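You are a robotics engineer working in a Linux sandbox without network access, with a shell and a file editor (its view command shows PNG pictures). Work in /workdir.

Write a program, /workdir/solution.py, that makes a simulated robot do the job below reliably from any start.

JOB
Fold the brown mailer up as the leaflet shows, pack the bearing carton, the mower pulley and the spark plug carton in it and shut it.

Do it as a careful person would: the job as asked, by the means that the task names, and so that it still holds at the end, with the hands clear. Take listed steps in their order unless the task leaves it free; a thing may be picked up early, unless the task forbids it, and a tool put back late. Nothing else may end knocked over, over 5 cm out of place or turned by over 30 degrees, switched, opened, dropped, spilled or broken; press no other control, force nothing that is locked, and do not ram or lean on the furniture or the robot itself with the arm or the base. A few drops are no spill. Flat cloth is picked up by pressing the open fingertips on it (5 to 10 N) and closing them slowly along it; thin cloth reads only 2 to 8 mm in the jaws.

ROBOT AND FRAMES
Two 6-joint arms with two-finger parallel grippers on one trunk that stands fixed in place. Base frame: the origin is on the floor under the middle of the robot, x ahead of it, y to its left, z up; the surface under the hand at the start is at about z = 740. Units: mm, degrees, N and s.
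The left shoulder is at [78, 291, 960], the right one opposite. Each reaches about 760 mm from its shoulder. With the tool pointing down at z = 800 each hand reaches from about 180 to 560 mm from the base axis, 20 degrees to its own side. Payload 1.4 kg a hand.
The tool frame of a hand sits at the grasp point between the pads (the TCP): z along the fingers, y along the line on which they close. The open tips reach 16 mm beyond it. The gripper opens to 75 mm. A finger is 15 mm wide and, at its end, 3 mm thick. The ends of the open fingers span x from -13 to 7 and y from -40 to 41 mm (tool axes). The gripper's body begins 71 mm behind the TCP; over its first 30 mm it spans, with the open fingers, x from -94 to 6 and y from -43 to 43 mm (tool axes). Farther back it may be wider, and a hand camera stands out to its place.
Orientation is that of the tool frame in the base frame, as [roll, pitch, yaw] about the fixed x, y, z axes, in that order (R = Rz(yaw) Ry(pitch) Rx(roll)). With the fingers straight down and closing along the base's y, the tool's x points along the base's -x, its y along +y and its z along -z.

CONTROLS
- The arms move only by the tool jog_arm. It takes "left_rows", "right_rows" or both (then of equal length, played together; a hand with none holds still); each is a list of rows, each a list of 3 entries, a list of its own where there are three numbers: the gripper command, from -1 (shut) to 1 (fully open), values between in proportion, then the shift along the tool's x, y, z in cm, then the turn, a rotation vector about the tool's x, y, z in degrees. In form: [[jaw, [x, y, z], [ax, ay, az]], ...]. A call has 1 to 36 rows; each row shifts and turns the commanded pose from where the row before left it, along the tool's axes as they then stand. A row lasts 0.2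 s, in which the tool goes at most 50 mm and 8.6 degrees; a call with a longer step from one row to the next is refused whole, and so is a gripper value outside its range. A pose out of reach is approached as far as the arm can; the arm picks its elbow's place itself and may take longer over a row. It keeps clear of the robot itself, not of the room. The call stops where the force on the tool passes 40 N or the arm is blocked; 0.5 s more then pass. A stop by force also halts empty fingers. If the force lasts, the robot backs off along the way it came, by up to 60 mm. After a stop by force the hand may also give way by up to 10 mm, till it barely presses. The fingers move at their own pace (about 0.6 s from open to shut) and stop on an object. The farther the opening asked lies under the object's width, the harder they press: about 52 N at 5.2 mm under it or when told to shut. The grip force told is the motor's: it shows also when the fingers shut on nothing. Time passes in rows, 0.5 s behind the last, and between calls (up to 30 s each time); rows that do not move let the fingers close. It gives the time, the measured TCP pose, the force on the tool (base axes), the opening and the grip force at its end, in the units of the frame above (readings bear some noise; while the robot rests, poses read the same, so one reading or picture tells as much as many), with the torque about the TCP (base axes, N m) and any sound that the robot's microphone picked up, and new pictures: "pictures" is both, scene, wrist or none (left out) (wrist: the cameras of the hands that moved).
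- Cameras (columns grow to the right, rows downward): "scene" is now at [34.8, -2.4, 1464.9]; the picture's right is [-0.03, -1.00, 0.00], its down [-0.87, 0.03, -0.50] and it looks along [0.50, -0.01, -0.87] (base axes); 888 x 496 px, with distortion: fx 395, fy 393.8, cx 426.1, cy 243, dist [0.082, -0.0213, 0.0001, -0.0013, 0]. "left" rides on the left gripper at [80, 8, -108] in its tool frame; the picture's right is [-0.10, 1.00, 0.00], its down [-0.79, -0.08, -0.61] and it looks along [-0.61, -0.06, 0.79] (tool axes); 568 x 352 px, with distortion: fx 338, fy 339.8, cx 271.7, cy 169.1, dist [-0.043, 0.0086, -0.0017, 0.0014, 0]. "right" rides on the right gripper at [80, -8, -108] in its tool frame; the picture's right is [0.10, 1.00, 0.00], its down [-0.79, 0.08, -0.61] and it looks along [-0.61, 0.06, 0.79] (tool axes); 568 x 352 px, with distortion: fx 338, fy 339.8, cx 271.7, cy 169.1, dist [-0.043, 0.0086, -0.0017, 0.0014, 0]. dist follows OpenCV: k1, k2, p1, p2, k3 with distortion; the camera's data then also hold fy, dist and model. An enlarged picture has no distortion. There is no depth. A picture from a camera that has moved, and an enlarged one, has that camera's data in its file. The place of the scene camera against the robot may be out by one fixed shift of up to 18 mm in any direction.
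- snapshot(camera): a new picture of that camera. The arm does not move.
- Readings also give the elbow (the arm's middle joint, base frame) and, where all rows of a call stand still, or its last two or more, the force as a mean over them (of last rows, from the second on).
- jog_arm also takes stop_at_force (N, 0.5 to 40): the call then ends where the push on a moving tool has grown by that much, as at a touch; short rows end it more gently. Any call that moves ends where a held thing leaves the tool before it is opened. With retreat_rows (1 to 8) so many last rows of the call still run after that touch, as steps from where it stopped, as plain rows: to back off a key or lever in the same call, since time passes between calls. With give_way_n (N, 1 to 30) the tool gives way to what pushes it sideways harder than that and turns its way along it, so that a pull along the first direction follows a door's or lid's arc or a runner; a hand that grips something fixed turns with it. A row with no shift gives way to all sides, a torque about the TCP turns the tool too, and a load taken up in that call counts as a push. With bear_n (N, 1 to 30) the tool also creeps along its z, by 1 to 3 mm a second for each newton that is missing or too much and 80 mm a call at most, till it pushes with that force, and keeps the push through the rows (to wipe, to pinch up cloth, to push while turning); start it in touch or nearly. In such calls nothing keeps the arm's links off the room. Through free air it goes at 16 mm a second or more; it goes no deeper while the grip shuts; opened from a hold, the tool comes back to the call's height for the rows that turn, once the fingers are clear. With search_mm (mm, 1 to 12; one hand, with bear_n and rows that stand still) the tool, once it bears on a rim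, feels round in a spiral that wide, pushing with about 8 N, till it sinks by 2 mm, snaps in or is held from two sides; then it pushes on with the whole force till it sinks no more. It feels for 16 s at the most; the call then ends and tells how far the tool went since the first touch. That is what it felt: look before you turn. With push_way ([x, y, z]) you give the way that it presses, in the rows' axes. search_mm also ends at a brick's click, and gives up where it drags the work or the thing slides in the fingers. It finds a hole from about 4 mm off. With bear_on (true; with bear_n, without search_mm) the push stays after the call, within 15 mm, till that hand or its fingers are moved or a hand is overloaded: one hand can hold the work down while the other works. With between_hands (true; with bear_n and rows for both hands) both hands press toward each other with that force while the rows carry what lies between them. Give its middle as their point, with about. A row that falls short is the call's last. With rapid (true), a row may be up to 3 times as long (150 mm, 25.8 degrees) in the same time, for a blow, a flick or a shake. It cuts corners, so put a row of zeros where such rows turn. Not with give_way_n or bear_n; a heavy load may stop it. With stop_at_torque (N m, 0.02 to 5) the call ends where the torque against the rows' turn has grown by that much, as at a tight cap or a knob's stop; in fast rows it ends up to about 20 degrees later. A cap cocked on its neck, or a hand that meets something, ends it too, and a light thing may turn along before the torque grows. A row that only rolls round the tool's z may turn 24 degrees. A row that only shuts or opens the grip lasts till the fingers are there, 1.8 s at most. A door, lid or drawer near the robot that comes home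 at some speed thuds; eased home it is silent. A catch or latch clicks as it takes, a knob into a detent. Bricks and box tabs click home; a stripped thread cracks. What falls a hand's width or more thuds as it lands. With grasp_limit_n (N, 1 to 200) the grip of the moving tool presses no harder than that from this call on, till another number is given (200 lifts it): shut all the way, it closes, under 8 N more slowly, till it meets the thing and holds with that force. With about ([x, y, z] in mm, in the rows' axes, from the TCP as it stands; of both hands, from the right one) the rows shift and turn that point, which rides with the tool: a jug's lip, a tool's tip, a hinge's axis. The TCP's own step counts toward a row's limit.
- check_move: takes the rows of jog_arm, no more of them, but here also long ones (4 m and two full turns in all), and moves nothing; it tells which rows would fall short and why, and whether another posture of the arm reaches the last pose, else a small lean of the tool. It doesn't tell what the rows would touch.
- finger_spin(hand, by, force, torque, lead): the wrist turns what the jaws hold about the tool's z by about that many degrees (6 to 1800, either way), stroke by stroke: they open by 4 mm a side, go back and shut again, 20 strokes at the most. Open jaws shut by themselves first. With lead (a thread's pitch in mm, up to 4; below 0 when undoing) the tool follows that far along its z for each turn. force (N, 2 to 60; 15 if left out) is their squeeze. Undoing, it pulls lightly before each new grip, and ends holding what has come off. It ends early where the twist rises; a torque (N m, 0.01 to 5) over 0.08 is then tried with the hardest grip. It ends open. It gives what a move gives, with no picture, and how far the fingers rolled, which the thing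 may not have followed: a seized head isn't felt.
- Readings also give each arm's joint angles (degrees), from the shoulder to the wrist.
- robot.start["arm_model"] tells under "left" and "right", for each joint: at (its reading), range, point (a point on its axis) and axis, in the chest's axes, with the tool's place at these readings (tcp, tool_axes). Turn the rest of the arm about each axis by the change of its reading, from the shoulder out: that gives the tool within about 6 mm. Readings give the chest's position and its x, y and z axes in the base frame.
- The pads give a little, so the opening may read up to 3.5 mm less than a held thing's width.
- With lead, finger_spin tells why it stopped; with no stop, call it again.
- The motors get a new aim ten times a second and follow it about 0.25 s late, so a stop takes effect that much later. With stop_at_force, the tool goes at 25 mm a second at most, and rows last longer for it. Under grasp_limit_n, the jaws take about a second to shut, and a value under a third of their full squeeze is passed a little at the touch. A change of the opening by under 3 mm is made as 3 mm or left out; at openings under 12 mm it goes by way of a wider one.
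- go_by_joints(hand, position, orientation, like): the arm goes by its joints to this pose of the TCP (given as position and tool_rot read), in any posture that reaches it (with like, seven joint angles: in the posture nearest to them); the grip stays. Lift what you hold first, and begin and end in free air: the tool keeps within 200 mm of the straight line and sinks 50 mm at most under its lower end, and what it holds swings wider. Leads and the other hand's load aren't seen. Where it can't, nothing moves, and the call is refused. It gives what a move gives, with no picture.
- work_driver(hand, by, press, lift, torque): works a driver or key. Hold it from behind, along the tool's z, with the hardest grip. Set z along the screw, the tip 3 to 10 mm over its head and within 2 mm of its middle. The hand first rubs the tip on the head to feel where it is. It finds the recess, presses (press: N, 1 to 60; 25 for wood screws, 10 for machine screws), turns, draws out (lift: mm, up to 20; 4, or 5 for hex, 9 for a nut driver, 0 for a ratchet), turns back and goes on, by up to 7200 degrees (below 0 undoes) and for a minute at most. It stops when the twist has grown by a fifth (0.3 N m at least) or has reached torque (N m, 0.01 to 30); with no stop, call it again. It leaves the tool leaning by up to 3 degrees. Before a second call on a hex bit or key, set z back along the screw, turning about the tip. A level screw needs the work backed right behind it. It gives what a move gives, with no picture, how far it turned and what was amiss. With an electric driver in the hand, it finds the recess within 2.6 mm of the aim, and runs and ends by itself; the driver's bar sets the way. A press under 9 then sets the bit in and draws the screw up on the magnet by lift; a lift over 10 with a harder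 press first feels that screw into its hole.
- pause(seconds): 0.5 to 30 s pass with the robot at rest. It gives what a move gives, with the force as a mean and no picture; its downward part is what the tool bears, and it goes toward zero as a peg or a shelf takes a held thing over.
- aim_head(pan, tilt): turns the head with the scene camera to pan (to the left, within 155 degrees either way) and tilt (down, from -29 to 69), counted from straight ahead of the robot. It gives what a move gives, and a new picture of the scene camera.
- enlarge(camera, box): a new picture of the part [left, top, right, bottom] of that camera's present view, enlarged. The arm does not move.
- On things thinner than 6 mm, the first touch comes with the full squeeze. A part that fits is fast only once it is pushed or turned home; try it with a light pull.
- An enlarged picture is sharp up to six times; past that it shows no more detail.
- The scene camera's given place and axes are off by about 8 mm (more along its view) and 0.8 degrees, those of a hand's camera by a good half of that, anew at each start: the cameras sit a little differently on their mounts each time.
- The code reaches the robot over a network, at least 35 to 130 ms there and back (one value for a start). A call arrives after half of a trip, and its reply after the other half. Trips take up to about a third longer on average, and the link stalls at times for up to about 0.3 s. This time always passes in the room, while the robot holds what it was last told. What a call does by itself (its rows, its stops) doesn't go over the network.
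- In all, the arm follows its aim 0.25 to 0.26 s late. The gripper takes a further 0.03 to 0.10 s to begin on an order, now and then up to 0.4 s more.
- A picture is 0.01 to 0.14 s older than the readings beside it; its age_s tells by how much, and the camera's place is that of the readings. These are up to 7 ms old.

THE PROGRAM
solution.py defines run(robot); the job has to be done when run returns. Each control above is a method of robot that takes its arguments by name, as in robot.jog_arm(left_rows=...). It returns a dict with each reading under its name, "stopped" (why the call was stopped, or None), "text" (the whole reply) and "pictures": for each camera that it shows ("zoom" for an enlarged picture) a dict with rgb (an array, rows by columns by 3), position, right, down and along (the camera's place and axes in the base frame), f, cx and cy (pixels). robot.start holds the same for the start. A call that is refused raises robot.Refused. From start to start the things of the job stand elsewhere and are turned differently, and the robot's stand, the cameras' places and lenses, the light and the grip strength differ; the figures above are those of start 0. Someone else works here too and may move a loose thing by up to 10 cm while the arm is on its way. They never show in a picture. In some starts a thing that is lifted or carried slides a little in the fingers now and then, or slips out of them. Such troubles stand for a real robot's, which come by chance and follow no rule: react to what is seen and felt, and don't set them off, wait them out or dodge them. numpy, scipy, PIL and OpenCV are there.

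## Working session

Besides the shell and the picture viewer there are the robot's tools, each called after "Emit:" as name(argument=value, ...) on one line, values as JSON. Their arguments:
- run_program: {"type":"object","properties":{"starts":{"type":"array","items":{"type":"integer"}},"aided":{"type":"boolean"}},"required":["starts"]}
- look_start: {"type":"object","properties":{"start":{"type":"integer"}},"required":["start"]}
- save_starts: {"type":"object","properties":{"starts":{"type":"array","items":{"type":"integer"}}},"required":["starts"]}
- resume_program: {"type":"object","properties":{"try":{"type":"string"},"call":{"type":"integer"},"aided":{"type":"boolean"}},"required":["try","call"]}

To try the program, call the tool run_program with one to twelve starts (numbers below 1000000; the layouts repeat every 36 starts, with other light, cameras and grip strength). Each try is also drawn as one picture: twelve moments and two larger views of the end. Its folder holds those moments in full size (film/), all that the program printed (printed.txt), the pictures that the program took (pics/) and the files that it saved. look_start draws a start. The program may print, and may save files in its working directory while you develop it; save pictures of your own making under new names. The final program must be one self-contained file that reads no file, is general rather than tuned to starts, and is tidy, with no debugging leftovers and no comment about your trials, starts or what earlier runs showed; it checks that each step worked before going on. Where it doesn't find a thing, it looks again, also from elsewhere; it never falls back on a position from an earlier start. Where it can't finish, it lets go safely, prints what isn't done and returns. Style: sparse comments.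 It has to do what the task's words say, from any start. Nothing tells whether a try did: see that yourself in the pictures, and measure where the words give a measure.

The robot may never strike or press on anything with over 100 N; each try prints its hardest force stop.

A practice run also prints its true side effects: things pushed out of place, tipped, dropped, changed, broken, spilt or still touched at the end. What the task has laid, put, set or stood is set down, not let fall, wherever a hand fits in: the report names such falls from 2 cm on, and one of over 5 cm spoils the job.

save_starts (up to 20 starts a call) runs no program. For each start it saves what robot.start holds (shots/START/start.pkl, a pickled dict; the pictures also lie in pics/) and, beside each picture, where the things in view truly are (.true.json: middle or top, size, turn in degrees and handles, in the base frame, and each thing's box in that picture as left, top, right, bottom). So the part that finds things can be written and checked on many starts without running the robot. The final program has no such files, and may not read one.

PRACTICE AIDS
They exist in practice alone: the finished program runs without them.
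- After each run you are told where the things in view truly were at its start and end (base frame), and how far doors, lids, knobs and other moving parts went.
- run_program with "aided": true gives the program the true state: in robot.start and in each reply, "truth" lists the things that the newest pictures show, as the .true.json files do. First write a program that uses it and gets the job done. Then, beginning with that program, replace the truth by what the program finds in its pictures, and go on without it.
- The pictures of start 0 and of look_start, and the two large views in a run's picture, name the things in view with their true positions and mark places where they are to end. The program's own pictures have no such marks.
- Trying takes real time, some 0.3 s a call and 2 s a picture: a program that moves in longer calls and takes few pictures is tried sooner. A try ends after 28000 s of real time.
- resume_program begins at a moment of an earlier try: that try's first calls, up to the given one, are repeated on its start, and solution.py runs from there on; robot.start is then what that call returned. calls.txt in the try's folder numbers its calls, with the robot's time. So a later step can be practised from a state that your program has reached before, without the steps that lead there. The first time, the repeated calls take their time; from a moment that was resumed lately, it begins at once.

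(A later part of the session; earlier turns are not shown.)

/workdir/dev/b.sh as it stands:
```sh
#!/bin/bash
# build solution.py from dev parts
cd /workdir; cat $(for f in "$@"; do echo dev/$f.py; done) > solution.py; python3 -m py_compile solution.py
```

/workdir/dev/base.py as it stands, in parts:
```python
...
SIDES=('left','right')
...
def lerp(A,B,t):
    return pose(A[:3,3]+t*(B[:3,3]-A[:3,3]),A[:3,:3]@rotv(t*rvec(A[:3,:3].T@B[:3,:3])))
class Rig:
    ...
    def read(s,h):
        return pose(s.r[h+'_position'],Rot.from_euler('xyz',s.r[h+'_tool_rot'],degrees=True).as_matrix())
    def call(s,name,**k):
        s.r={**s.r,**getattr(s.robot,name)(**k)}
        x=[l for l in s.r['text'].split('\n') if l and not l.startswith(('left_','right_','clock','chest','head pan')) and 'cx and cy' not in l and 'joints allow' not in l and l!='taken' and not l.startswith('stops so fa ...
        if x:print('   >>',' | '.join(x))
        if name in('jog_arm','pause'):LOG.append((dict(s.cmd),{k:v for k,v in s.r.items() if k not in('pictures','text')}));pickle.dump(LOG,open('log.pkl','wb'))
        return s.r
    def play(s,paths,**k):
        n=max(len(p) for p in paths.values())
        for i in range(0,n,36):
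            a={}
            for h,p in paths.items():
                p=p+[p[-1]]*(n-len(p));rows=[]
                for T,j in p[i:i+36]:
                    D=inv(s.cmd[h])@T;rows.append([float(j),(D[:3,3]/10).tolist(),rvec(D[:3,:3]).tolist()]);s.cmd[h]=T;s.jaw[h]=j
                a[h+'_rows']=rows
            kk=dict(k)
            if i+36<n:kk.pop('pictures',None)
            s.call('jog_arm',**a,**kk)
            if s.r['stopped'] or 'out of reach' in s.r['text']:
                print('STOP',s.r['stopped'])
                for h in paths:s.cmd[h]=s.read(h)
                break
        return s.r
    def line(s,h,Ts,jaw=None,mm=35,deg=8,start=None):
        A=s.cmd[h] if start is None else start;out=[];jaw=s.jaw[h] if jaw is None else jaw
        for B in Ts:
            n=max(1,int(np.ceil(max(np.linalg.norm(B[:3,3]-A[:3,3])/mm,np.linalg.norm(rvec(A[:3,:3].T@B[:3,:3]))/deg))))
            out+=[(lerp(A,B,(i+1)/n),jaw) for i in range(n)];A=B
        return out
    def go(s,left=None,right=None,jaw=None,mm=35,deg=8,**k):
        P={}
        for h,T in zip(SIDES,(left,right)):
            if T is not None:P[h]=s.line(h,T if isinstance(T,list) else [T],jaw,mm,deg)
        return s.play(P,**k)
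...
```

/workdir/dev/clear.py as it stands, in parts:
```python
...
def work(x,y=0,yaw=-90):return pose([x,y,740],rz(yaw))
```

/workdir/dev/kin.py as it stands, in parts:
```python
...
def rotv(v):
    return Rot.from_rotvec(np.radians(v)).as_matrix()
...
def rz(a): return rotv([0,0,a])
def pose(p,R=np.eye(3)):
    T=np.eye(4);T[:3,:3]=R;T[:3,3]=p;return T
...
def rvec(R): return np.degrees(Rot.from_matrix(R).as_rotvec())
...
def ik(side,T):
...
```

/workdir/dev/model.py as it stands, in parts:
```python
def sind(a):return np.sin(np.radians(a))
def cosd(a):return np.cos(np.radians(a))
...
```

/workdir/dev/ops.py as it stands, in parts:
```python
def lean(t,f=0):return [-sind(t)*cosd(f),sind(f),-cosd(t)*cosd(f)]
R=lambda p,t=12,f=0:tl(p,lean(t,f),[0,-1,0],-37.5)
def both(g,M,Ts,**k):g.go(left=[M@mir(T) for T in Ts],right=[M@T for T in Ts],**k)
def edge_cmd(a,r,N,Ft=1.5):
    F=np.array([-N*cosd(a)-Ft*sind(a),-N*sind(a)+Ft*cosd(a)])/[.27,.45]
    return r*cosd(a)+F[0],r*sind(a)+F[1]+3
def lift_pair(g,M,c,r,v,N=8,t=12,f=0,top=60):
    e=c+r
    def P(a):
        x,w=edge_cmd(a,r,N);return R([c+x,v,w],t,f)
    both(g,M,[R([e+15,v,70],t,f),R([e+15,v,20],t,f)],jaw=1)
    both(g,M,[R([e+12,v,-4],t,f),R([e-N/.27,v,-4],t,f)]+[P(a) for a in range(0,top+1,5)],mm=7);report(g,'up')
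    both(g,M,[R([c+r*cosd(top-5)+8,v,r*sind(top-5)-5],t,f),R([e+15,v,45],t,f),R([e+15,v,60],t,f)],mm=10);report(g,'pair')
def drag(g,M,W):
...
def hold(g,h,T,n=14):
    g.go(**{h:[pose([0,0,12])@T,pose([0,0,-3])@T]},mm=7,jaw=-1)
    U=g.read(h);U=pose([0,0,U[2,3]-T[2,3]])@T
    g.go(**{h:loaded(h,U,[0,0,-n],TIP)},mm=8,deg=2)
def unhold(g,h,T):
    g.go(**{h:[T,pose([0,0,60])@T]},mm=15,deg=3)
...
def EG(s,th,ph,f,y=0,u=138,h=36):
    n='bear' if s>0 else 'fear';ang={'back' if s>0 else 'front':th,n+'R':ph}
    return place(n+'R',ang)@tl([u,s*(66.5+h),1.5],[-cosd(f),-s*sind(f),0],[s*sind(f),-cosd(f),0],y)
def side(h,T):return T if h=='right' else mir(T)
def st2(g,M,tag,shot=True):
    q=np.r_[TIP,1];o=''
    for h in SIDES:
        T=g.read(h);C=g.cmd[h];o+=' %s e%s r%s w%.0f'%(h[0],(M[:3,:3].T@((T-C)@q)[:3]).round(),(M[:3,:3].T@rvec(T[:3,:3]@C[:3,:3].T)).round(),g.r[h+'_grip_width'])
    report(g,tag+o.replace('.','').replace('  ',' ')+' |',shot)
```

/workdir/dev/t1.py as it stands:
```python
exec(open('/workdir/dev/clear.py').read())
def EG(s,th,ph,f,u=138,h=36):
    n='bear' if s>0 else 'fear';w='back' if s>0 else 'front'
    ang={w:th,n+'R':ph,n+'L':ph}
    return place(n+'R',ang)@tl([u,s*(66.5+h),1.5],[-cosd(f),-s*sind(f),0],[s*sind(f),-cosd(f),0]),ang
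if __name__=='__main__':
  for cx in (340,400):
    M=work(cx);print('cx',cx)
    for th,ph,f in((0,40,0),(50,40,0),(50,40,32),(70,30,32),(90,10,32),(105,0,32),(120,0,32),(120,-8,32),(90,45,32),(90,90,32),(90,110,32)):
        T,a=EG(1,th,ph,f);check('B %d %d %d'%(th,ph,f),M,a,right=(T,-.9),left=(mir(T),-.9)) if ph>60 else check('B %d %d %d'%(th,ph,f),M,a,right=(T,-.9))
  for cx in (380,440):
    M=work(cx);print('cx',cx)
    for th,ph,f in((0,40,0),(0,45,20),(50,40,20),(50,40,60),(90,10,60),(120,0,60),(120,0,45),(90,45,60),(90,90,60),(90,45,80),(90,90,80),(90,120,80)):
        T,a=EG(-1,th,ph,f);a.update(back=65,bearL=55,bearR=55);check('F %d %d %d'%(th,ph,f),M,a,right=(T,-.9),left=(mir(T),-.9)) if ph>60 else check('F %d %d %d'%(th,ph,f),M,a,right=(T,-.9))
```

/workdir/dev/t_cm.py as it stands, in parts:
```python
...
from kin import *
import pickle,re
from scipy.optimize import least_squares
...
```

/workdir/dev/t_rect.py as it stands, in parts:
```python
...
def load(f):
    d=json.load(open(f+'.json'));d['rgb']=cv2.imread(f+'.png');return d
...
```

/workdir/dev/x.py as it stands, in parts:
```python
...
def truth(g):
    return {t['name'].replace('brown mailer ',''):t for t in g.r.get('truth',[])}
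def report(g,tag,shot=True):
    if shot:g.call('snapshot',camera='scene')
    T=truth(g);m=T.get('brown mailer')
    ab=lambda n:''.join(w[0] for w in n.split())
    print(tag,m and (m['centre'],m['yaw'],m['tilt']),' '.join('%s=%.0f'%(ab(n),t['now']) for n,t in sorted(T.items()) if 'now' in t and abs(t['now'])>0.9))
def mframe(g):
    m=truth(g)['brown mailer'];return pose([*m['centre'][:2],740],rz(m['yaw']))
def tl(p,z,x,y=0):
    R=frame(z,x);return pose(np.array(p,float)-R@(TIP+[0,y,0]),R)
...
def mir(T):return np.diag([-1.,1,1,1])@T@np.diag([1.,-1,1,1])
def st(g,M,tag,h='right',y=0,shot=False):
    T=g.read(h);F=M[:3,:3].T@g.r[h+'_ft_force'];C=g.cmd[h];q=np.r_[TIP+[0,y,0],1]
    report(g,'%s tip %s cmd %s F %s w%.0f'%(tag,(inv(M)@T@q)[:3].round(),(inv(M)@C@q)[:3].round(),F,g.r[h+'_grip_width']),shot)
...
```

```bash
cd /workdir/dev; cat >> ops.py <<'E'
def settle(g,want,n=2,gain=.8):
    for _ in range(n):
        P={}
        for h,T in want.items():
            U=g.read(h);C=g.cmd[h];dp=T[:3,3]-U[:3,3];dr=rvec(T[:3,:3]@U[:3,:3].T)
            if np.linalg.norm(dp)>1.5 or np.linalg.norm(dr)>1.2:P[h]=pose(C[:3,3]+gain*dp,rotv(gain*dr)@C[:3,:3])
        if not P:break
        g.go(**P)
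def shut(g,hs,jaw=-1,n=3):g.play({h:[(g.cmd[h],jaw)]*n for h in hs})
def ang(g,M=None):
    T=truth(g);M=mframe(g) if M is None else M;A={}
    nm={'front wall':'front','back wall':'back','lid':'lid','tuck flap':'tuck'}
    for s,S in(('left','L'),('right','R')):nm.update({s+' front ear':'fear'+S,s+' back ear':'bear'+S,s+' lid wing':'wing'+S,s+' outer wall':'outer'+S,s+' wall top':'top'+S,s+' inner wall':'inner'+S})
    return {nm[n]:t['now'] for n,t in T.items() if n in nm and 'now' in t}
E
cat > e7.py <<'E'
def wall_up(g,s,f1,f2,top,dwell,W=None):
    M=mframe(g)
    lift_pair(g,M,105,62.5,s*93);M=mframe(g)
    v=s*102
    both(g,M,[R([190,v,30],40)],jaw=1)
    both(g,M,[R([185,v,5],40),R([152,v,5],40),EG(s,0,40,f1,-37.5)],mm=8)
    P=[(EG(s,0,40,f1,-37.5*c),2*c-1) for c in (.85,.7,.55,.4,.25,.15)]+[(EG(s,0,40,f1),-.7)]
    g.play({h:[(M@side(h,T),j) for T,j in P] for h in SIDES});settle(g,{h:M@side(h,EG(s,0,40,f1)) for h in SIDES});st2(g,M,'fork')
    shut(g,SIDES);st2(g,M,'pinch')
    t1=45 if s>0 else 38
    D=pose([0,0,-5])
    both(g,M,[D@EG(s,a,40,f1) for a in np.linspace(5,t1,9)],pictures='scene');st2(g,M,'45')
    for h in SIDES:
        shut(g,[h],-.7);g.go(**{h:[M@side(h,D@EG(s,t1,40,f)) for f in np.linspace(f1,f2,9)]});shut(g,[h]);st2(g,M,'regrip')
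    ph=lambda a:np.interp(a,[45,70,90,100],[40,25,5,-5])
    both(g,M,[D@EG(s,a,ph(a),f2) for a in np.arange(t1+5,91,5)],pictures='scene');st2(g,M,'90')
    both(g,M,[D@EG(s,a,ph(a),f2) for a in np.arange(95,top+1,5)],pictures='both');st2(g,M,'top')
    for _ in range(dwell):g.call('pause',seconds=30)
    both(g,M,[EG(s,a,-5,f2) for a in np.arange(top-5,79,-5)]);st2(g,M,'80')
    if W is not None:
        Ms=[pose([0,0,10])@lerp(M,W,t) for t in np.linspace(0,1,12)]+[W];M=W
        g.go(**{h:[X@side(h,EG(s,80,-5,f2)) for X in Ms] for h in SIDES},mm=15);st2(g,M,'moved')
    both(g,M,[EG(s,80,a,f2) for a in np.arange(0,106,5)],pictures='both');st2(g,M,'ears')
    g.call('pause',seconds=30)
    both(g,M,[EG(s,a,p,f2) for a,p in zip(np.linspace(80,68,9),np.linspace(105,62,9))])
    shut(g,SIDES,-.3)
    both(g,M,[EG(s,68,62,f2)@pose([0,0,-70])],mm=15,pictures='scene');st2(g,M,'free')
def run(robot):
    g=Rig(robot)
    wall_up(g,1,0,32,125,1,pose([430,0,740],rz(-90)))
    M=mframe(g);both(g,M,[R([230,-20,110],30)],jaw=1);report(g,'mid')
    wall_up(g,-1,12,70,128,3)
    M=mframe(g);both(g,M,[R([230,-40,170],10)],jaw=1,pictures='both');report(g,'end')
E
./b.sh kin model base x ops e7
```

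```text
(no output)
```

Emit:
run_program(starts=[7], aided=true)

```text
start 7: the program ran to its end; ended at 295 s after 81 calls; force stops 0; side effects: none; picture: runs/027_start7/film.png
truly, at the start (base frame, mm): brown mailer middle [367.0, -46.0, 741.0], turned -90.0 degrees; bearing carton middle [418.0, 270.0, 748.0], turned 34.0 degrees; brown mailer inside top [371.0, -46.0, 743.0], turned -90.0 degrees; mower pulley middle [452.0, -342.0, 748.0], turned -23.0 degrees; spark plug carton middle [492.0, 403.0, 749.0], turned -170.0 degrees; brown mailer left inner wall middle [368.0, 169.0, 741.0], turned to 0.0 degrees (shut 90.0, open 0.0); brown mailer right front ear middle [268.0, -180.0, 741.0], turned to -0.0 degrees (shut 90.0, open 0.0); brown mailer right outer wall middle [367.0, -188.0, 741.0], turned to 0.0 degrees (shut 90.0, open 0.0); brown mailer front wall middle [268.0, -45.0, 741.0], turned to 0.0 degrees (shut 90.0, open 0.0); brown mailer left wall top middle [368.0, 133.0, 741.0], turned to 0.0 degrees (shut 90.0, open 0.0); brown mailer right wall top middle [366.0, -225.0, 741.0], turned to 0.0 degrees (shut 90.0, open 0.0); brown mailer left outer wall middle [368.0, 96.0, 741.0], turned to 0.0 degrees (shut 90.0, open 0.0); brown mailer left front ear middle [269.0, 90.0, 741.0], turned to -0.0 degrees (shut 90.0, open 0.0); brown mailer right inner wall middle [366.0, -261.0, 741.0], turned to 0.0 degrees (shut 90.0, open 0.0); brown mailer right back ear middle [465.0, -181.0, 741.0], turned to 0.0 degrees (shut 90.0, open 0.0); brown mailer back wall middle [467.0, -46.0, 741.0], turned to -0.0 degrees (shut 90.0, open 0.0)
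truly, at the end (base frame, mm): brown mailer middle [434.0, -11.0, 741.0], turned -85.0 degrees; bearing carton middle [419.0, 274.0, 748.0], turned 35.0 degrees; brown mailer inside top [438.0, -11.0, 743.0], turned -85.0 degrees; mower pulley middle [452.0, -342.0, 748.0], turned -23.0 degrees; spark plug carton middle [492.0, 403.0, 749.0], turned -170.0 degrees; brown mailer left back ear middle [482.0, 116.0, 781.0], turned to 54.6 degrees (shut 90.0, open 0.0); brown mailer left inner wall middle [415.0, 203.0, 743.0], turned to 1.0 degrees (shut 90.0, open 0.0); brown mailer right back ear middle [500.0, -123.0, 783.0], turned to 65.4 degrees (shut 90.0, open 0.0); brown mailer left wall top middle [418.0, 167.0, 742.0], turned to 0.9 degrees (shut 90.0, open 0.0); brown mailer right wall top middle [449.0, -190.0, 742.0], turned to -0.0 degrees (shut 90.0, open 0.0); brown mailer right inner wall middle [452.0, -226.0, 742.0], turned to 0.0 degrees (shut 90.0, open 0.0); brown mailer left lid wing middle [553.0, 121.0, 859.0], turned to -8.3 degrees (shut 90.0, open 0.0); brown mailer right lid wing middle [575.0, -121.0, 858.0], turned to -11.4 degrees (shut 90.0, open 0.0); brown mailer left outer wall middle [421.0, 130.0, 742.0], turned to 0.0 degrees (shut 90.0, open 0.0); brown mailer right outer wall middle [446.0, -153.0, 742.0], turned to 0.0 degrees (shut 90.0, open 0.0); brown mailer left front ear middle [324.0, 115.0, 742.0], turned to 0.0 degrees (shut 90.0, open 0.0)
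truly, parts that move: brown mailer left inner wall turns from 90 (shut) to 0 (open) degrees: 0 at the start, 0 to 1.1 on the way, 1 at the end; brown mailer right front ear turns from 90 (shut) to 0 (open) degrees: -0 at the start, -0 to 1.7 on the way, 0.1 at the end; brown mailer right outer wall turns from 90 (shut) to 0 (open) degrees: 0 at the start, -3.6 to 4.5 on the way, 0 at the end; brown mailer front wall turns from 90 (shut) to 0 (open) degrees: 0 at the start, 0 to 1.1 on the way, 0 at the end; brown mailer left wall top turns from 90 (shut) to 0 (open) degrees: 0 at the start, 0 to 1 on the way, 0.9 at the end; brown mailer right wall top turns from 90 (shut) to 0 (open) degrees: 0 at the start, -0.1 to 4.7 on the way, -0 at the end; brown mailer left outer wall turns from 90 (shut) to 0 (open) degrees: 0 at the start, -0.8 to 1.9 on the way, 0 at the end; brown mailer left front ear turns from 90 (shut) to 0 (open) degrees: -0 at the start, -0 to 1 on the way, 0 at the end
=1 rlw=-25 row=3 rwt=4
   >> left hand out of reach, approached as far as the arm can: row 22 (row 22: the arm would meet the other arm; short by 3.0 mm and 3.0 degrees)
STOP None
ears l e[0 0 0] r[0 0 0] w2 r e[0 0 0] r[0 0 0] w3 | ([421.0, -5.0, 750.0], -84.0, 5) bw=74 lbe=94 llw=-8 l=-2 rbe=110 riw=1 rlw=-11 row=4 rwt=1
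   >> left hand out of reach, approached as far as the arm can: row 1 (row 1: the arm would meet the other arm; short by 15.0 mm and 6.0 degrees)
STOP None
free l e[6 5 1] r[ 2 -3 1] w26 r e[ 11 -17 -27] r[-6 -2 -1] w26 | ([419.0, -11.0, 745.0], -83.0, 2) lbe=55 llw=-8 low=2 rbe=66 rfe=2 riw=1 rlw=-11 row=2 rwt=1
mid ([419.0, -11.0, 745.0], -83.0, 2) lbe=55 lfe=1 llw=-8 low=2 rbe=66 rfe=2 riw=1 row=2 rwt=1
up ([433.0, -16.0, 742.0], -83.0, 0) lbe=55 liw=1 lwt=1 rbe=66 riw=1 rwt=1
pair ([433.0, -16.0, 742.0], -83.0, 0) lbe=55 liw=1 lwt=1 rbe=66 riw=1 rwt=1
fork l e[15 10 2] r[ 2 -4 1] w12 r e[ 8 -24 -19] r[-5 -1 -1] w11 | ([434.0, -10.0, 742.0], -85.0, 0) bw=64 lbe=55 liw=1 rbe=66 riw=1 rwt=1
pinch l e[15 10 2] r[ 2 -3 1] w0 r e[ 8 -23 -18] r[-5 -1 -1] w0 | ([434.0, -10.0, 742.0], -85.0, 0) bw=64 lbe=55 liw=1 rbe=66 riw=1 rwt=1
45 l e[14 9 5] r[ 2 -3 1] w0 r e[ 8 -22 -7] r[-6 -0 -1] w0 | ([434.0, -10.0, 741.0], -85.0, 0) lbe=55 liw=1 rbe=66
regrip l e[14 11 4] r[ 2 -3 1] w0 r e[ 8 -22 -6] r[-6 -0 -1] w0 | ([434.0, -10.0, 741.0], -85.0, 0) lbe=55 liw=1 rbe=66
regrip l e[14 11 4] r[ 2 -3 1] w0 r e[ 9 -22 -18] r[-6 -1 -1] w0 | ([434.0, -11.0, 741.0], -85.0, 0) bw=64 lbe=55 liw=1 rbe=65
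90 l e[14 10 4] r[ 2 -3 1] w0 r e[ 9 -21 -18] r[-5 -1 -1] w0 | ([434.0, -11.0, 741.0], -85.0, 0) lbe=55 liw=1 rbe=65
   >> left hand out of reach, approached as far as the arm can: row 3 (row 3: joint 6 at its end (1 is at the shoulder); short by 2.0 mm and 4.0 degrees)
STOP None
top l e[0 0 0] r[0 0 0] w0 r e[0 0 0] r[0 0 0] w0 | ([434.0, -11.0, 741.0], -85.0, 0) lbe=55 liw=1 rbe=65
   >> left hand out of reach, approached as far as the arm can: row 9 (row 9: joint 6 at its end (1 is at the shoulder); short by 5.0 mm and 5.0 degrees)
STOP None
80 l e[0 0 0] r[0 0 0] w0 r e[0 0 0] r[0 0 0] w0 | ([434.0, -11.0, 741.0], -85.0, 0) lbe=55 liw=1 rbe=65
ears l e[-1 3 -1] r[ 0 -0 0] w0 r e[-0 2 0] r[ 0 0 -0] w0 | ([434.0, -11.0, 741.0], -85.0, 0) bw=64 lbe=55 liw=1 rbe=65 rlw=-11
free l e[-1 -0 -5] r[0 0 0] w26 r e[ 0 -2 -4] r[ 0 -0 0] w26 | ([434.0, -11.0, 741.0], -85.0, 0) lbe=55 liw=1 rbe=65
end ([434.0, -11.0, 741.0], -85.0, 0) lbe=55 liw=1 llw=-8 rbe=65 rlw=-11
```

```bash
cd /workdir; head -16 runs/027_start7/printed.txt
```

```text
up ([361.0, -47.0, 742.0], -91.0, 0) lbe=46 rbe=48
pair ([361.0, -48.0, 742.0], -91.0, 0) lbe=20 rbe=21
fork l e[ 1 -1 0] r[-0 1 0] w12 r e[ 1 -0 -0] r[ 0 -1 -0] w11 | ([361.0, -53.0, 747.0], -91.0, 2) lbe=30 llw=1 rbe=33
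pinch l e[ 2 -1 2] r[-1 -0 0] w2 r e[ 1 -0 -2] r[ 3 -0 3] w3 | ([358.0, -47.0, 742.0], -92.0, 0) bw=2 lbe=41 llw=1 rbe=41
45 l e[-2 -3 -2] r[-2 -0 0] w2 r e[-4 0 9] r[4 0 3] w2 | ([355.0, -41.0, 743.0], -92.0, 1) bw=44 lbe=42 llw=1 rbe=37
regrip l e[-1 -2 5] r[-2 -0 3] w2 r e[-3 1 8] r[1 1 1] w2 | ([359.0, -38.0, 747.0], -94.0, 3) bw=40 lbe=43 llw=1 rbe=39 row=3
regrip l e[-0 -3 5] r[-2 -1 2] w2 r e[-4 -4 8] r[-1 1 -0] w3 | ([356.0, -37.0, 747.0], -96.0, 3) bw=41 lbe=43 llw=1 rbe=41 rlw=-1 row=3
90 l e[ 2 -8 12] r[-6 -4 2] w2 r e[-4 -4 16] r[-1 2 -0] w3 | ([353.0, -45.0, 753.0], -91.0, 5) bw=86 lbe=7 llw=1 rbe=13 rlw=-12 row=3 rwt=2
top l e[ 4 -15  0] r[-5 -3 -1] w2 r e[-4 11 21] r[4 4 1] w3 | ([358.0, -55.0, 750.0], -81.0, 2) lbe=-11 llw=-18 rbe=7 rfe=1 rlw=-19 row=-4 rwt=5
80 l e[ 8 -4 18] r[-3 -5 1] w2 r e[-0 18 11] r[ 5 2 -1] w3 | ([369.0, -56.0, 757.0], -85.0, 6) bw=82 lbe=-12 llw=-19 rbe=7 riw=1 rlw=-23 row=3 rwt=3
moved l e[ 9 -4 21] r[-4 -5 2] w2 r e[-0 13 12] r[ 3 2 -0] w3 | ([434.0, -7.0, 758.0], -85.0, 6) bw=81 lbe=-10 llw=-17 rbe=5 riw=1 rlw=-25 row=3 rwt=4
   >> left hand out of reach, approached as far as the arm can: row 22 (row 22: the arm would meet the other arm; short by 3.0 mm and 3.0 degrees)
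STOP None
ears l e[0 0 0] r[0 0 0] w2 r e[0 0 0] r[0 0 0] w3 | ([421.0, -5.0, 750.0], -84.0, 5) bw=74 lbe=94 llw=-8 l=-2 rbe=110 riw=1 rlw=-11 row=4 rwt=1
   >> left hand out of reach, approached as far as the arm can: row 1 (row 1: the arm would meet the other arm; short by 15.0 mm and 6.0 degrees)
STOP None
```

```bash
cd /workdir; ls runs/027_start7/pics | grep png | tr '\n' ' ' | cut -c1-900; python3 - <<'E'
import pickle,numpy as np
L=pickle.load(open('/workdir/runs/027_start7/log.pkl','rb'))
for k,(c,r) in enumerate(L[:24]):print(k,'%.0f'%r['clock'],r['left_ft_force'],r['left_torque'],r['right_ft_force'],r['right_torque'])
E
```

```text
000_left.png 000_right.png 000_scene.png 004_scene.png 006_scene.png 012_scene.png 014_scene.png 015_scene.png 016_scene.png 021_scene.png 026_scene.png 027_scene.png 028_scene.png 029_left.png 029_right.png 029_scene.png 030_scene.png 034_scene.png 036_scene.png 037_left.png 037_right.png 037_scene.png 038_scene.png 043_scene.png 044_scene.png 046_scene.png 050_scene.png 052_scene.png 059_scene.png 061_scene.png 062_scene.png 063_scene.png 067_scene.png 071_scene.png 072_scene.png 073_scene.png 074_left.png 074_right.png 074_scene.png 075_scene.png 083_scene.png 084_left.png 084_right.png 084_scene.png 085_scene.png 090_scene.png 091_scene.png 092_left.png 092_right.png 092_scene.png 093_scene.png 
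0 2 [-4.9, 1.5, 0.5] [0.01, -0.06, 0.0] [1.8, 1.2, 1.1] [-0.04, 0.02, -0.06]
1 8 [-1.0, 5.3, 2.3] [0.29, -0.03, -0.02] [-0.6, -4.4, 2.5] [-0.17, -0.05, 0.04]
2 11 [-3.7, 1.1, -2.3] [0.01, -0.09, 0.03] [-0.4, 0.6, -1.4] [-0.04, 0.0, 0.01]
3 12 [0.6, -0.2, 1.2] [0.01, 0.05, -0.01] [-3.8, 1.0, 1.6] [-0.11, -0.01, -0.03]
4 15 [1.7, 0.6, -0.2] [0.11, -0.01, 0.01] [-1.9, -1.0, -0.9] [-0.05, -0.01, 0.01]
5 17 [-2.8, -0.7, 1.1] [0.08, 0.0, 0.02] [-1.7, 0.7, 1.6] [-0.02, -0.01, -0.02]
6 18 [-7.5, 0.4, 1.0] [0.08, -0.02, 0.09] [-1.1, 1.6, -0.7] [-0.03, 0.01, -0.01]
7 20 [1.1, -0.3, 0.1] [-0.01, 0.43, -0.19] [-4.1, -0.3, 0.6] [-0.04, -0.44, 0.74]
8 22 [4.2, 0.6, 2.6] [0.15, 0.74, -0.25] [0.2, -0.6, 3.6] [-0.5, -0.21, 0.66]
9 24 [1.4, -0.4, -1.7] [-0.02, 0.12, -0.02] [-0.1, 0.0, 2.4] [-0.03, 0.08, 0.27]
10 26 [0.1, 0.6, -0.8] [-0.03, -0.01, 0.02] [0.6, -0.4, 1.3] [0.03, 0.13, 0.1]
11 28 [-0.4, 0.2, 0.4] [-0.31, 0.47, 0.44] [-1.4, 1.1, 0.5] [0.26, -0.26, -0.21]
12 29 [-0.2, 0.2, 0.5] [-0.14, 0.27, 0.27] [-0.4, 0.4, 0.9] [0.08, -0.09, 0.06]
13 32 [0.0, 1.8, 0.0] [-0.21, 0.25, 0.28] [-6.3, -0.1, 0.8] [0.2, -0.11, -0.15]
14 38 [-0.7, 0.3, 0.7] [-0.22, 0.36, 0.27] [-1.5, -1.1, 2.0] [0.08, -0.08, 0.06]
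15 40 [-1.5, 2.6, 2.5] [-0.83, 0.77, 0.27] [-3.5, -2.2, 7.0] [-0.17, -0.27, -0.17]
16 42 [0.4, 4.3, 0.1] [-1.01, 0.41, -0.4] [-0.9, -1.3, 1.7] [0.8, -0.12, 0.22]
17 73 [-0.5, 4.5, 0.1] [-1.0, 0.34, -0.42] [0.2, -2.7, 2.2] [0.75, -0.09, 0.28]
18 75 [-1.7, 2.2, 2.0] [-0.96, 0.29, 0.3] [-4.0, 0.6, 2.7] [0.47, -0.36, -0.33]
19 79 [0.5, 1.3, 2.0] [-0.88, 0.44, 0.29] [-10.1, 0.9, 2.3] [0.29, -0.56, -0.24]
20 84 [-4.1, 4.8, 0.6] [0.33, -0.24, -0.28] [-2.1, -2.6, 4.5] [-0.17, 0.3, 0.16]
21 114 [-0.5, 0.5, -0.7] [0.27, -0.06, -0.16] [0.4, -0.8, 3.1] [-0.14, 0.02, 0.14]
22 115 [-1.1, -0.3, -0.6] [0.36, -0.08, -0.21] [-0.8, -0.6, 7.6] [-0.19, 0.19, 0.14]
23 116 [0.2, 1.0, 0.2] [0.08, 0.04, -0.07] [-0.8, 0.5, 2.6] [-0.02, -0.02, 0.0]
```

```bash
cd /workdir/dev; cat > t2.py <<'E'
exec(open('/workdir/dev/t1.py').read().split("if __name")[0])
import pickle
np.set_printoptions(precision=0,suppress=True,linewidth=200)
M=work(434,-11,-85)
for th,ph,f in((90,5,70),(105,-5,70),(128,-5,70),(128,-5,55),(128,-10,50),(80,-5,70)):
    T,a=EG(-1,th,ph,f);print(th,ph,f,ik('left',M@mir(T)),ik('right',M@T))
s=pickle.load(open('../shots/7/start.pkl','rb'))
print([(j['range']) for j in s['arm_model']['left']['joints']] if 'joints' in s['arm_model']['left'] else s['arm_model']['left'])
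L=pickle.load(open('/workdir/runs/027_start7/log.pkl','rb'))
for k,(c,r) in enumerate(L):
    if 38<k<48:print(k,r['left_joint angles'],r['right_joint angles'])
E
python3 t2.py
```

```text
90 5 70 [ 14.  26. 127.  22.  71. 105.] [  7.  33. 115.  33.  70.  87.]
105 -5 70 [ 12.  33. 116.  37.  67. 114.] [  7.  40. 103.  49.  70.  97.]
128 -5 70 [  9.  55.  86.  71.  62. 108.] [ 7. 64. 66. 85. 69. 97.]
128 -5 55 [  5.  52.  97.  59.  50. 107.] [ 2. 63. 76. 78. 57. 93.]
128 -10 50 [  4.  47. 106.  49.  47. 114.] [ 0. 58. 86. 69. 53. 98.]
80 -5 70 [ 18.  17. 145.  -1.  76. 119.] [  7.  23. 135.  10.  71.  98.]
{'at': [15.11, 12.47, 0.0, 97.59, 71.34, 90.5, 15.15], 'range': [[-148.0, 173.0], [-88.0, 118.0], [0.0, 0.0], [2.0, 175.0], [-88.0, 88.0], [2.0, 178.0], [-118.0, 118.0]], 'point': [[60.0, 300.0, -40.9], [79.3, 294.8, 0.0], [79.3, 294.8, 0.0], [134.3, 279.9, 257.8], [376.4, 214.6, 230.1], [412.8, 204.8, 155.2], [373.9, 215.6, 120.9]], 'axis': [[0.0, 0.0, -1.0], [0.2606, 0.9654, 0.0], [0.0, 0.0, 0.0], [0.2606, 0.9654, 0.0], [0.2606, 0.9654, 0.0], [0.9652, -0.2605, -0.0244], [0.0213, -0.0147, 0.9997]], 'slides': [False, False, False, False, False, False, False], 'tcp': [327.1, 217.5, -9.2], 'tool_axes': [[-0.9998, -0.0009, 0.0213], [-0.0005, 0.9999, 0.0147], [-0.0213, 0.0147, -0.9997]]}
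39 [34.7, 17.0, 0.0, 157.1, -37.3, 101.7, 82.0] [0.4, 59.4, 0.0, 88.4, 62.2, 44.1, 6.6]
40 [34.7, 17.0, 0.0, 157.2, -37.3, 101.7, 82.0] [11.8, 18.0, 0.0, 154.3, -26.3, 78.5, 52.0]
41 [34.7, 17.0, 0.0, 157.2, -37.3, 101.7, 82.0] [11.8, 17.8, 0.0, 154.5, -26.3, 78.7, 52.3]
42 [16.8, 25.2, 0.0, 130.8, 12.3, 70.0, 109.2] [5.0, 36.5, 0.0, 114.9, 34.2, 71.6, 81.1]
43 [15.4, 27.6, 0.0, 126.9, 19.7, 66.8, 117.3] [4.9, 40.6, 0.0, 108.6, 44.4, 71.5, 93.7]
44 [15.3, 27.6, 0.0, 126.8, 19.7, 66.8, 117.3] [4.9, 40.6, 0.0, 108.5, 44.4, 71.5, 93.7]
45 [15.3, 27.7, 0.0, 126.8, 19.7, 66.8, 117.3] [4.9, 40.7, 0.0, 108.5, 44.4, 71.5, 93.7]
46 [15.3, 27.7, 0.0, 126.7, 19.7, 66.7, 117.4] [4.9, 40.7, 0.0, 108.4, 44.4, 71.5, 93.7]
47 [13.9, 29.9, 0.0, 120.7, 33.0, 67.0, 117.6] [5.8, 31.9, 0.0, 116.5, 33.8, 70.1, 94.6]
```

```bash
cd /workdir/dev; python3 - <<'E'
s=open('base.py').read()
s=s.replace("import pickle","import pickle,re")
s=s.replace("""                print('STOP',s.r['stopped'])
                for h in paths:s.cmd[h]=s.read(h)
                break
""","""                print('STOP',s.r['stopped'])
                m=re.search(r'can: rows? (\\d+)',s.r['text'])
                for h,p in paths.items():
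                    if m and not s.r['stopped']:
                        k=i+int(m[1])-1;k-=(h+' hand out of reach') in s.r['text']
                        s.cmd[h],s.jaw[h]=p[min(k,len(p)-1)] if k>=0 else first[h]
                    else:s.cmd[h]=s.read(h)
                break
""").replace("        n=max(len(p) for p in paths.values())\n","        n=max(len(p) for p in paths.values());first={h:(s.cmd[h],s.jaw[h]) for h in paths}\n")
open('base.py','w').write(s)
s=open('ops.py').read()
s=s.replace("""        g.go(**P)
def shut(g,hs,jaw=-1,n=3):g.play({h:[(g.cmd[h],jaw)]*n for h in hs})""","""        g.go(**P)
    g.cmd.update(want)
def shut(g,hs,jaw=-1,n=3,**k):g.play({h:[(g.cmd[h],jaw)]*n for h in hs},**k)
def at2(g,M,T):settle(g,{h:M@side(h,T) for h in SIDES})""")
s=s.replace("both(g,M,[R([e+15,v,70],t,f),R([e+15,v,20],t,f)],jaw=1)","both(g,M,[R([e+15,v,70],t,f),R([e+15,v,20],t,f)],jaw=1);at2(g,M,R([e+15,v,20],t,f))")
open('ops.py','w').write(s)
E
cat > e7.py <<'E'
def regrip(g,M,s,th,ph,f1,f2,D):
    for h in SIDES:
        shut(g,[h],-.7);g.go(**{h:[M@side(h,D@EG(s,th,ph,f)) for f in np.linspace(f1,f2,9)]});shut(g,[h],n=5)
    st2(g,M,'regrip')
def wall_up(g,s,f1,f2,f3,top,dwell,W=None):
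    M=mframe(g)
    lift_pair(g,M,105,62.5,s*93);M=mframe(g)
    v=s*102
    both(g,M,[R([190,v,30],40)],jaw=1)
    both(g,M,[R([185,v,5],40),R([152,v,5],40),EG(s,0,40,f1,-37.5)],mm=8)
    P=[(EG(s,0,40,f1,-37.5*c),2*c-1) for c in (.85,.7,.55,.4,.25,.15)]+[(EG(s,0,40,f1),-.7)]
    g.play({h:[(M@side(h,T),j) for T,j in P] for h in SIDES});at2(g,M,EG(s,0,40,f1))
    shut(g,SIDES,n=5,grasp_limit_n=20);st2(g,M,'pinch')
    t1=42 if s>0 else 38
    D=pose([0,0,-3])
    both(g,M,[D@EG(s,a,40,f1) for a in np.linspace(5,t1,9)],pictures='scene');st2(g,M,'45')
    regrip(g,M,s,t1,40,f1,f2,D)
    ph=lambda a:np.interp(a,[45,70,90,100],[40,22,2,-5])
    both(g,M,[D@EG(s,a,ph(a),f2) for a in np.arange(t1+5,91,5)],pictures='scene');st2(g,M,'90')
    both(g,M,[D@EG(s,a,ph(a),f2) for a in np.arange(95,top+1,5)],pictures='both');st2(g,M,'top')
    for _ in range(dwell):g.call('pause',seconds=30)
    both(g,M,[EG(s,a,ph(a),f2) for a in np.arange(top-5,79,-5)]);st2(g,M,'80')
    p0=ph(80)
    if W is not None:
        Ms=[pose([0,0,6])@lerp(M,W,t) for t in np.linspace(0,1,12)]+[W];M=W
        g.go(**{h:[X@side(h,EG(s,80,p0,f2)) for X in Ms] for h in SIDES},mm=15);st2(g,M,'moved')
    if f3!=f2:regrip(g,M,s,80,p0,f2,f3,np.eye(4))
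    both(g,M,[EG(s,80,a,f3) for a in np.arange(15,101,5)],pictures='both');st2(g,M,'ears')
    g.call('pause',seconds=30)
    both(g,M,[EG(s,a,p,f3) for a,p in zip(np.linspace(80,68,9),np.linspace(100,60,9))])
    shut(g,SIDES,-.3,grasp_limit_n=200)
    T=EG(s,68,60,f3)@pose([0,0,-70])
    both(g,M,[T],mm=15,pictures='scene');st2(g,M,'free');at2(g,M,T)
def run(robot):
    g=Rig(robot)
    wall_up(g,1,0,30,30,125,1,pose([415,0,740],rz(-90)))
    M=mframe(g);both(g,M,[R([230,-20,110],30)],jaw=1);report(g,'mid')
    wall_up(g,-1,10,52,80,125,3)
    M=mframe(g);both(g,M,[R([230,-40,170],10)],jaw=1,pictures='both');report(g,'end')
E
./b.sh kin model base x ops e7
```

```text
(no output)
```

Emit:
run_program(starts=[7], aided=true)

```text
start 7: the program ran to its end; ended at 319 s after 92 calls; force stops 0; side effects: none; picture: runs/028_start7/film.png
truly, at the start (base frame, mm): brown mailer middle [367.0, -46.0, 741.0], turned -90.0 degrees; bearing carton middle [418.0, 270.0, 748.0], turned 34.0 degrees; brown mailer inside top [371.0, -46.0, 743.0], turned -90.0 degrees; mower pulley middle [452.0, -342.0, 748.0], turned -23.0 degrees; spark plug carton middle [492.0, 403.0, 749.0], turned -170.0 degrees; brown mailer left inner wall middle [368.0, 169.0, 741.0], turned to 0.0 degrees (shut 90.0, open 0.0); brown mailer right front ear middle [268.0, -180.0, 741.0], turned to -0.0 degrees (shut 90.0, open 0.0); brown mailer right outer wall middle [367.0, -188.0, 741.0], turned to 0.0 degrees (shut 90.0, open 0.0); brown mailer front wall middle [268.0, -45.0, 741.0], turned to 0.0 degrees (shut 90.0, open 0.0); brown mailer left wall top middle [368.0, 133.0, 741.0], turned to 0.0 degrees (shut 90.0, open 0.0); brown mailer right wall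 top middle [366.0, -225.0, 741.0], turned to 0.0 degrees (shut 90.0, open 0.0); brown mailer left outer wall middle [368.0, 96.0, 741.0], turned to 0.0 degrees (shut 90.0, open 0.0); brown mailer left front ear middle [269.0, 90.0, 741.0], turned to -0.0 degrees (shut 90.0, open 0.0); brown mailer right inner wall middle [366.0, -261.0, 741.0], turned to 0.0 degrees (shut 90.0, open 0.0); brown mailer right back ear middle [465.0, -181.0, 741.0], turned to 0.0 degrees (shut 90.0, open 0.0); brown mailer back wall middle [467.0, -46.0, 741.0], turned to -0.0 degrees (shut 90.0, open 0.0)
truly, at the end (base frame, mm): brown mailer middle [405.0, -4.0, 742.0], turned -105.0 degrees; bearing carton middle [426.0, 308.0, 748.0], turned 41.0 degrees; brown mailer inside top [409.0, -5.0, 743.0], turned -105.0 degrees; mower pulley middle [452.0, -342.0, 748.0], turned -23.0 degrees; spark plug carton middle [492.0, 403.0, 749.0], turned -170.0 degrees; brown mailer right front ear middle [318.0, -102.0, 783.0], turned to 64.8 degrees (shut 90.0, open 0.0); brown mailer left front ear middle [379.0, 132.0, 781.0], turned to 50.6 degrees (shut 90.0, open 0.0); brown mailer right back ear middle [432.0, -137.0, 782.0], turned to 57.2 degrees (shut 90.0, open 0.0); brown mailer right wall top middle [358.0, -176.0, 742.0], turned to 0.3 degrees (shut 90.0, open 0.0); brown mailer right inner wall middle [348.0, -211.0, 742.0], turned to 0.2 degrees (shut 90.0, open 0.0); brown mailer left inner wall middle [462.0, 204.0, 744.0], turned to 1.1 degrees (shut 90.0, open 0.0); brown mailer left back ear middle [495.0, 96.0, 782.0], turned to 59.5 degrees (shut 90.0, open 0.0); brown mailer left wall top middle [452.0, 169.0, 742.0], turned to 1.1 degrees (shut 90.0, open 0.0);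 brown mailer right outer wall middle [367.0, -141.0, 741.0], turned to -0.0 degrees (shut 90.0, open 0.0); brown mailer right lid wing middle [505.0, -158.0, 855.0], turned to -8.2 degrees (shut 90.0, open 0.0); brown mailer left lid wing middle [566.0, 79.0, 857.0], turned to 1.2 degrees (shut 90.0, open 0.0)
truly, parts that move: brown mailer left inner wall turns from 90 (shut) to 0 (open) degrees: 0 at the start, 0 to 1.3 on the way, 1.1 at the end; brown mailer right front ear turns from 90 (shut) to 0 (open) degrees: -0 at the start, -12.2 to 110.1 on the way, 64.8 at the end; brown mailer right outer wall turns from 90 (shut) to 0 (open) degrees: 0 at the start, -1.1 to 2.4 on the way, -0 at the end; brown mailer front wall turns from 90 (shut) to 0 (open) degrees: 0 at the start, -2.2 to 122.4 on the way, 62.1 at the end; brown mailer left wall top turns from 90 (shut) to 0 (open) degrees: 0 at the start, -0.2 to 2.2 on the way, 1.1 at the end; brown mailer right wall top turns from 90 (shut) to 0 (open) degrees: 0 at the start, 0 to 0.5 on the way, 0.3 at the end; brown mailer left outer wall turns from 90 (shut) to 0 (open) degrees: 0 at the start, -0.7 to 5.4 on the way, 0.3 at the end; brown mailer left front ear turns from 90 (shut) to 0 (open) degrees: -0 at the start, -0 to 87.4 on the way, 50.6 at the end
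68.0, -70.0, 742.0], -88.0, 0) bw=81 lbe=10 llw=1 rbe=16 rlw=-12
moved l e[ -0 -12 -4] r[-4 -0 1] w3 r e[-2 9 17] r[3 2 0] w2 | ([410.0, -22.0, 742.0], -88.0, 0) bw=78 lbe=12 llw=1 rbe=16 rlw=-14
ears l e[-2 -5 -6] r[-2 1 -2] w3 r e[ 1 11 16] r[ 2 1 -0] w3 | ([416.0, 3.0, 745.0], -94.0, 2) bw=79 lbe=102 llw=1 l=-2 rbe=100 rlw=-8 row=2
free l e[ 1 3 -3] r[-0 -1 0] w26 r e[0 2 0] r[-0 1 -0] w26 | ([415.0, 1.0, 741.0], -96.0, 0) lbe=60 llw=1 rbe=57 rlw=-8
mid ([415.0, 1.0, 741.0], -96.0, 0) lbe=60 llw=1 rbe=57 rlw=-8
up ([411.0, 0.0, 741.0], -97.0, 0) lbe=60 lfe=67 rbe=57 rfe=52
pair ([408.0, 2.0, 741.0], -96.0, 0) lbe=60 lfe=32 rbe=57 rfe=24
   >> right hand out of reach, approached as far as the arm can: row 4 (row 4: the arm would meet the robot's body; short by 4.0 mm and 0.0 degrees)
STOP None
   >> right hand out of reach, approached as far as the arm can: row 1 (row 1: the arm would meet the robot's body; short by 17.0 mm and 1.0 degrees)
STOP None
   >> right hand out of reach, approached as far as the arm can: row 1 (row 1: the arm would meet the robot's body; short by 15.0 mm and 0.0 degrees)
STOP None
pinch l e[ 1 -0 -1] r[-0 -0 -0] w2 r e[-12  1 10] r[ 1 -0 1] w3 | ([403.0, 6.0, 745.0], -100.0, 2) bw=60 fw=-2 lbe=60 lfe=43 rbe=57 rfe=40
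45 l e[1 3 8] r[ 1 -1 0] w2 r e[-11  2  7] r[ 3 -1 2] w3 | ([409.0, 6.0, 748.0], -100.0, 3) fw=36 lbe=60 lfe=42 low=3 rbe=57 rfe=42
regrip l e[2 4 3] r[ 1 -1 -0] w2 r e[-15  1 14] r[0 0 1] w3 | ([410.0, 8.0, 750.0], -102.0, 8) bw=59 fw=29 lbe=60 lfe=37 rbe=57 rfe=40
90 l e[4 7 9] r[ 2 -1 -0] w2 r e[-17  9 16] r[4 0 2] w3 | ([422.0, 19.0, 757.0], -93.0, 6) bw=59 fw=84 lbe=60 lfe=10 low=3 lwt=2 rbe=57 rfe=-2
top l e[ 5 4 12] r[-0 -2 1] w3 r e[-17  7 12] r[4 0 1] w3 | ([423.0, 23.0, 752.0], -89.0, 3) fw=122 lbe=60 lwt=2 rbe=57 rfe=-12
80 l e[ 5 -5 4] r[-2 -2 1] w2 r e[-16  4 13] r[1 0 0] w3 | ([412.0, 20.0, 756.0], -92.0, 6) bw=60 fw=81 lbe=60 lfe=17 liw=1 low=5 lwt=1 rbe=57 rfe=3
regrip l e[-1 -2 -0] r[-0 -0 -0] w2 r e[-15  2 12] r[ 0 -0 0] w2 | ([414.0, 18.0, 757.0], -95.0, 7) fw=76 lbe=60 lfe=15 liw=1 low=5 lwt=1 rbe=57 rfe=5
ears l e[ 1 13 11] r[ 3 -2 0] w4 r e[ 0 -6 6] r[-2 -3 0] w2 | ([409.0, -25.0, 756.0], -110.0, 9) bw=59 fw=72 lbe=60 lfe=87 liw=1 low=2 lwt=1 rbe=57 rfe=110
free l e[ 1 -0 -3] r[ 0 -0 -1] w27 r e[-12  4  9] r[ 0 -1 -1] w26 | ([405.0, -4.0, 742.0], -105.0, 0) fw=62 lbe=60 lfe=51 lwt=1 rbe=57 rfe=65 rlw=-8
end ([405.0, -4.0, 742.0], -105.0, 0) lbe=60 lfe=51 liw=1 llw=1 lwt=1 rbe=57 rfe=65 rlw=-8
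```

```bash
cd /workdir; head -14 runs/028_start7/printed.txt
```

```text
up ([361.0, -47.0, 742.0], -91.0, 0) lbe=40 rbe=44
pair ([360.0, -49.0, 742.0], -91.0, 0) lbe=16 rbe=18
pinch l e[ 4 4 10] r[-1 -2 1] w3 r e[-2 -0 -3] r[2 1 2] w3 | ([360.0, -64.0, 750.0], -91.0, 3) lbe=43 llw=3 low=2 lwt=1 rbe=36
45 l e[ 5 -1 5] r[-2 -3 -0] w3 r e[-1 -1 -3] r[ 1 -0 1] w3 | ([351.0, -61.0, 743.0], -94.0, 2) bw=36 lbe=40 llw=1 lwt=1 rbe=38
regrip l e[ 4 -2 8] r[-2 -2 1] w3 r e[ 2 -1 -0] r[-1 1 -1] w3 | ([348.0, -55.0, 742.0], -98.0, 0) bw=34 lbe=44 llw=1 lwt=1 rbe=39
90 l e[-1 -0 9] r[-3 -3 2] w7 r e[ -5 -10 16] r[-4 4 -2] w3 | ([348.0, -54.0, 746.0], -98.0, 2) bw=74 lbe=19 llw=1 lwt=1 rbe=3 rlw=-16 row=2
top l e[-8 -3 -8] r[-4 0 2] w4 r e[-9 4 22] r[2 6 2] w2 | ([362.0, -66.0, 742.0], -87.0, 0) bw=121 lbe=-5 llw=1 rbe=3 rlw=-18 row=-1
80 l e[-3 -5 -6] r[-2 0 1] w3 r e[-4 21 16] r[6 3 1] w3 | ([368.0, -70.0, 742.0], -88.0, 0) bw=81 lbe=10 llw=1 rbe=16 rlw=-12
moved l e[ -0 -12 -4] r[-4 -0 1] w3 r e[-2 9 17] r[3 2 0] w2 | ([410.0, -22.0, 742.0], -88.0, 0) bw=78 lbe=12 llw=1 rbe=16 rlw=-14
ears l e[-2 -5 -6] r[-2 1 -2] w3 r e[ 1 11 16] r[ 2 1 -0] w3 | ([416.0, 3.0, 745.0], -94.0, 2) bw=79 lbe=102 llw=1 l=-2 rbe=100 rlw=-8 row=2
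free l e[ 1 3 -3] r[-0 -1 0] w26 r e[0 2 0] r[-0 1 -0] w26 | ([415.0, 1.0, 741.0], -96.0, 0) lbe=60 llw=1 rbe=57 rlw=-8
mid ([415.0, 1.0, 741.0], -96.0, 0) lbe=60 llw=1 rbe=57 rlw=-8
up ([411.0, 0.0, 741.0], -97.0, 0) lbe=60 lfe=67 rbe=57 rfe=52
pair ([408.0, 2.0, 741.0], -96.0, 0) lbe=60 lfe=32 rbe=57 rfe=24
```

```bash
cd /workdir/dev
cat > e8.py <<'E'
def Q(u,w,t,o=0,v=0,f=25):
    return tl([u,v,w],lean(t,f),[0,-1,0],-o/2)
def roll(g,h):
    o='left' if h=='right' else 'right';M=mframe(g)
    S=lambda T:M@side(h,T)
    H=lambda w:S(tl([-20,0,w],lean(-22,20),[0,-1,0]))
    g.play({o:g.line(o,[H(110),H(30)],-1),h:g.line(h,[S(R([265,0,90],12,10)),S(R([263,0,20],12,10))],1)})
    settle(g,{o:H(30),h:S(R([263,0,20],12,10))})
    hold(g,o,H(3),18);report(g,'held');M=mframe(g)
    def P(a):
        x,w=edge_cmd(a,66,4.5);return S(R([180+x,0,w],12,10))
    g.go(**{h:[S(R([260,0,-3],12,10)),S(R([247-4.5/.27,0,-3],12,10))]+[P(a) for a in range(0,71,5)]},mm=7,pictures='scene');report(g,'lift',0)
    g.go(**{h:[S(R([225,0,50],12,10)),S(R([265,0,50],12,10)),S(R([265,0,75],12,10))]},mm=12);report(g,'set')
    g.go(**{h:[S(Q(275,60,58)),S(Q(265,9,58))]},jaw=-1,mm=20);settle(g,{h:S(Q(265,9,58))})
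    A=lambda a,r,t=58:S(Q(108.2+r*cosd(a)+3*sind(a),1.5+r*sind(a)-3*cosd(a),t))
    g.go(**{h:[S(Q(200,7,58)),S(Q(180,7,58)),A(14,64),A(25,55),A(35,55)]},mm=8,pictures='both');report(g,'35',0)
    g.go(**{h:[A(a,55) for a in range(40,71,5)]},mm=8,pictures='both');report(g,'70',0)
    g.go(**{h:[A(a,55,62) for a in range(75,101,5)]},mm=8,pictures='both');st(g,M,'90',h)
    U=103
    g.play({h:[(S(Q(U,55,62,k)),k/37.5-1) for k in np.linspace(0,62,12)]},pictures='both');report(g,'open',0)
    g.play({h:[(S(Q(U,55,t,62)),62/37.5-1) for t in np.linspace(58,25,10)]},pictures='both');report(g,'t25',0)
    g.play({h:[(S(Q(U+3,52,t,60)),60/37.5-1) for t in np.linspace(21,0,7)]},pictures='both');st(g,M,'t0',h)
    g.play({h:[(S(Q(108,np.interp(k,[30,50,60],[22,30,52]),0,k)),k/37.5-1) for k in np.linspace(58,30,12)]},pictures='both');st(g,M,'k30',h)
    g.play({h:[(S(Q(110,22,0,max(k,9))),k/37.5-1) for k in np.linspace(26,0,8)]+[(S(Q(110,22,0,9)),-1)]*3},pictures='both');st(g,M,'shut',h)
    g.play({h:[(S(Q(118,22,0,26)),26/37.5-1)]*3+g.line(h,[S(Q(118,110,0,26))],26/37.5-1,15,start=S(Q(118,22,0,26)))},pictures='both');report(g,'out',0)
    unhold(g,o,H(3));report(g,'done')
def run(robot):
    g=Rig(robot);report(g,'start');M=mframe(g)
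    drag(g,M,pose([400,0,740],rz(-90)))
    roll(g,'right')
E
./b.sh kin model base x ops e8
```

```text
(no output)
```

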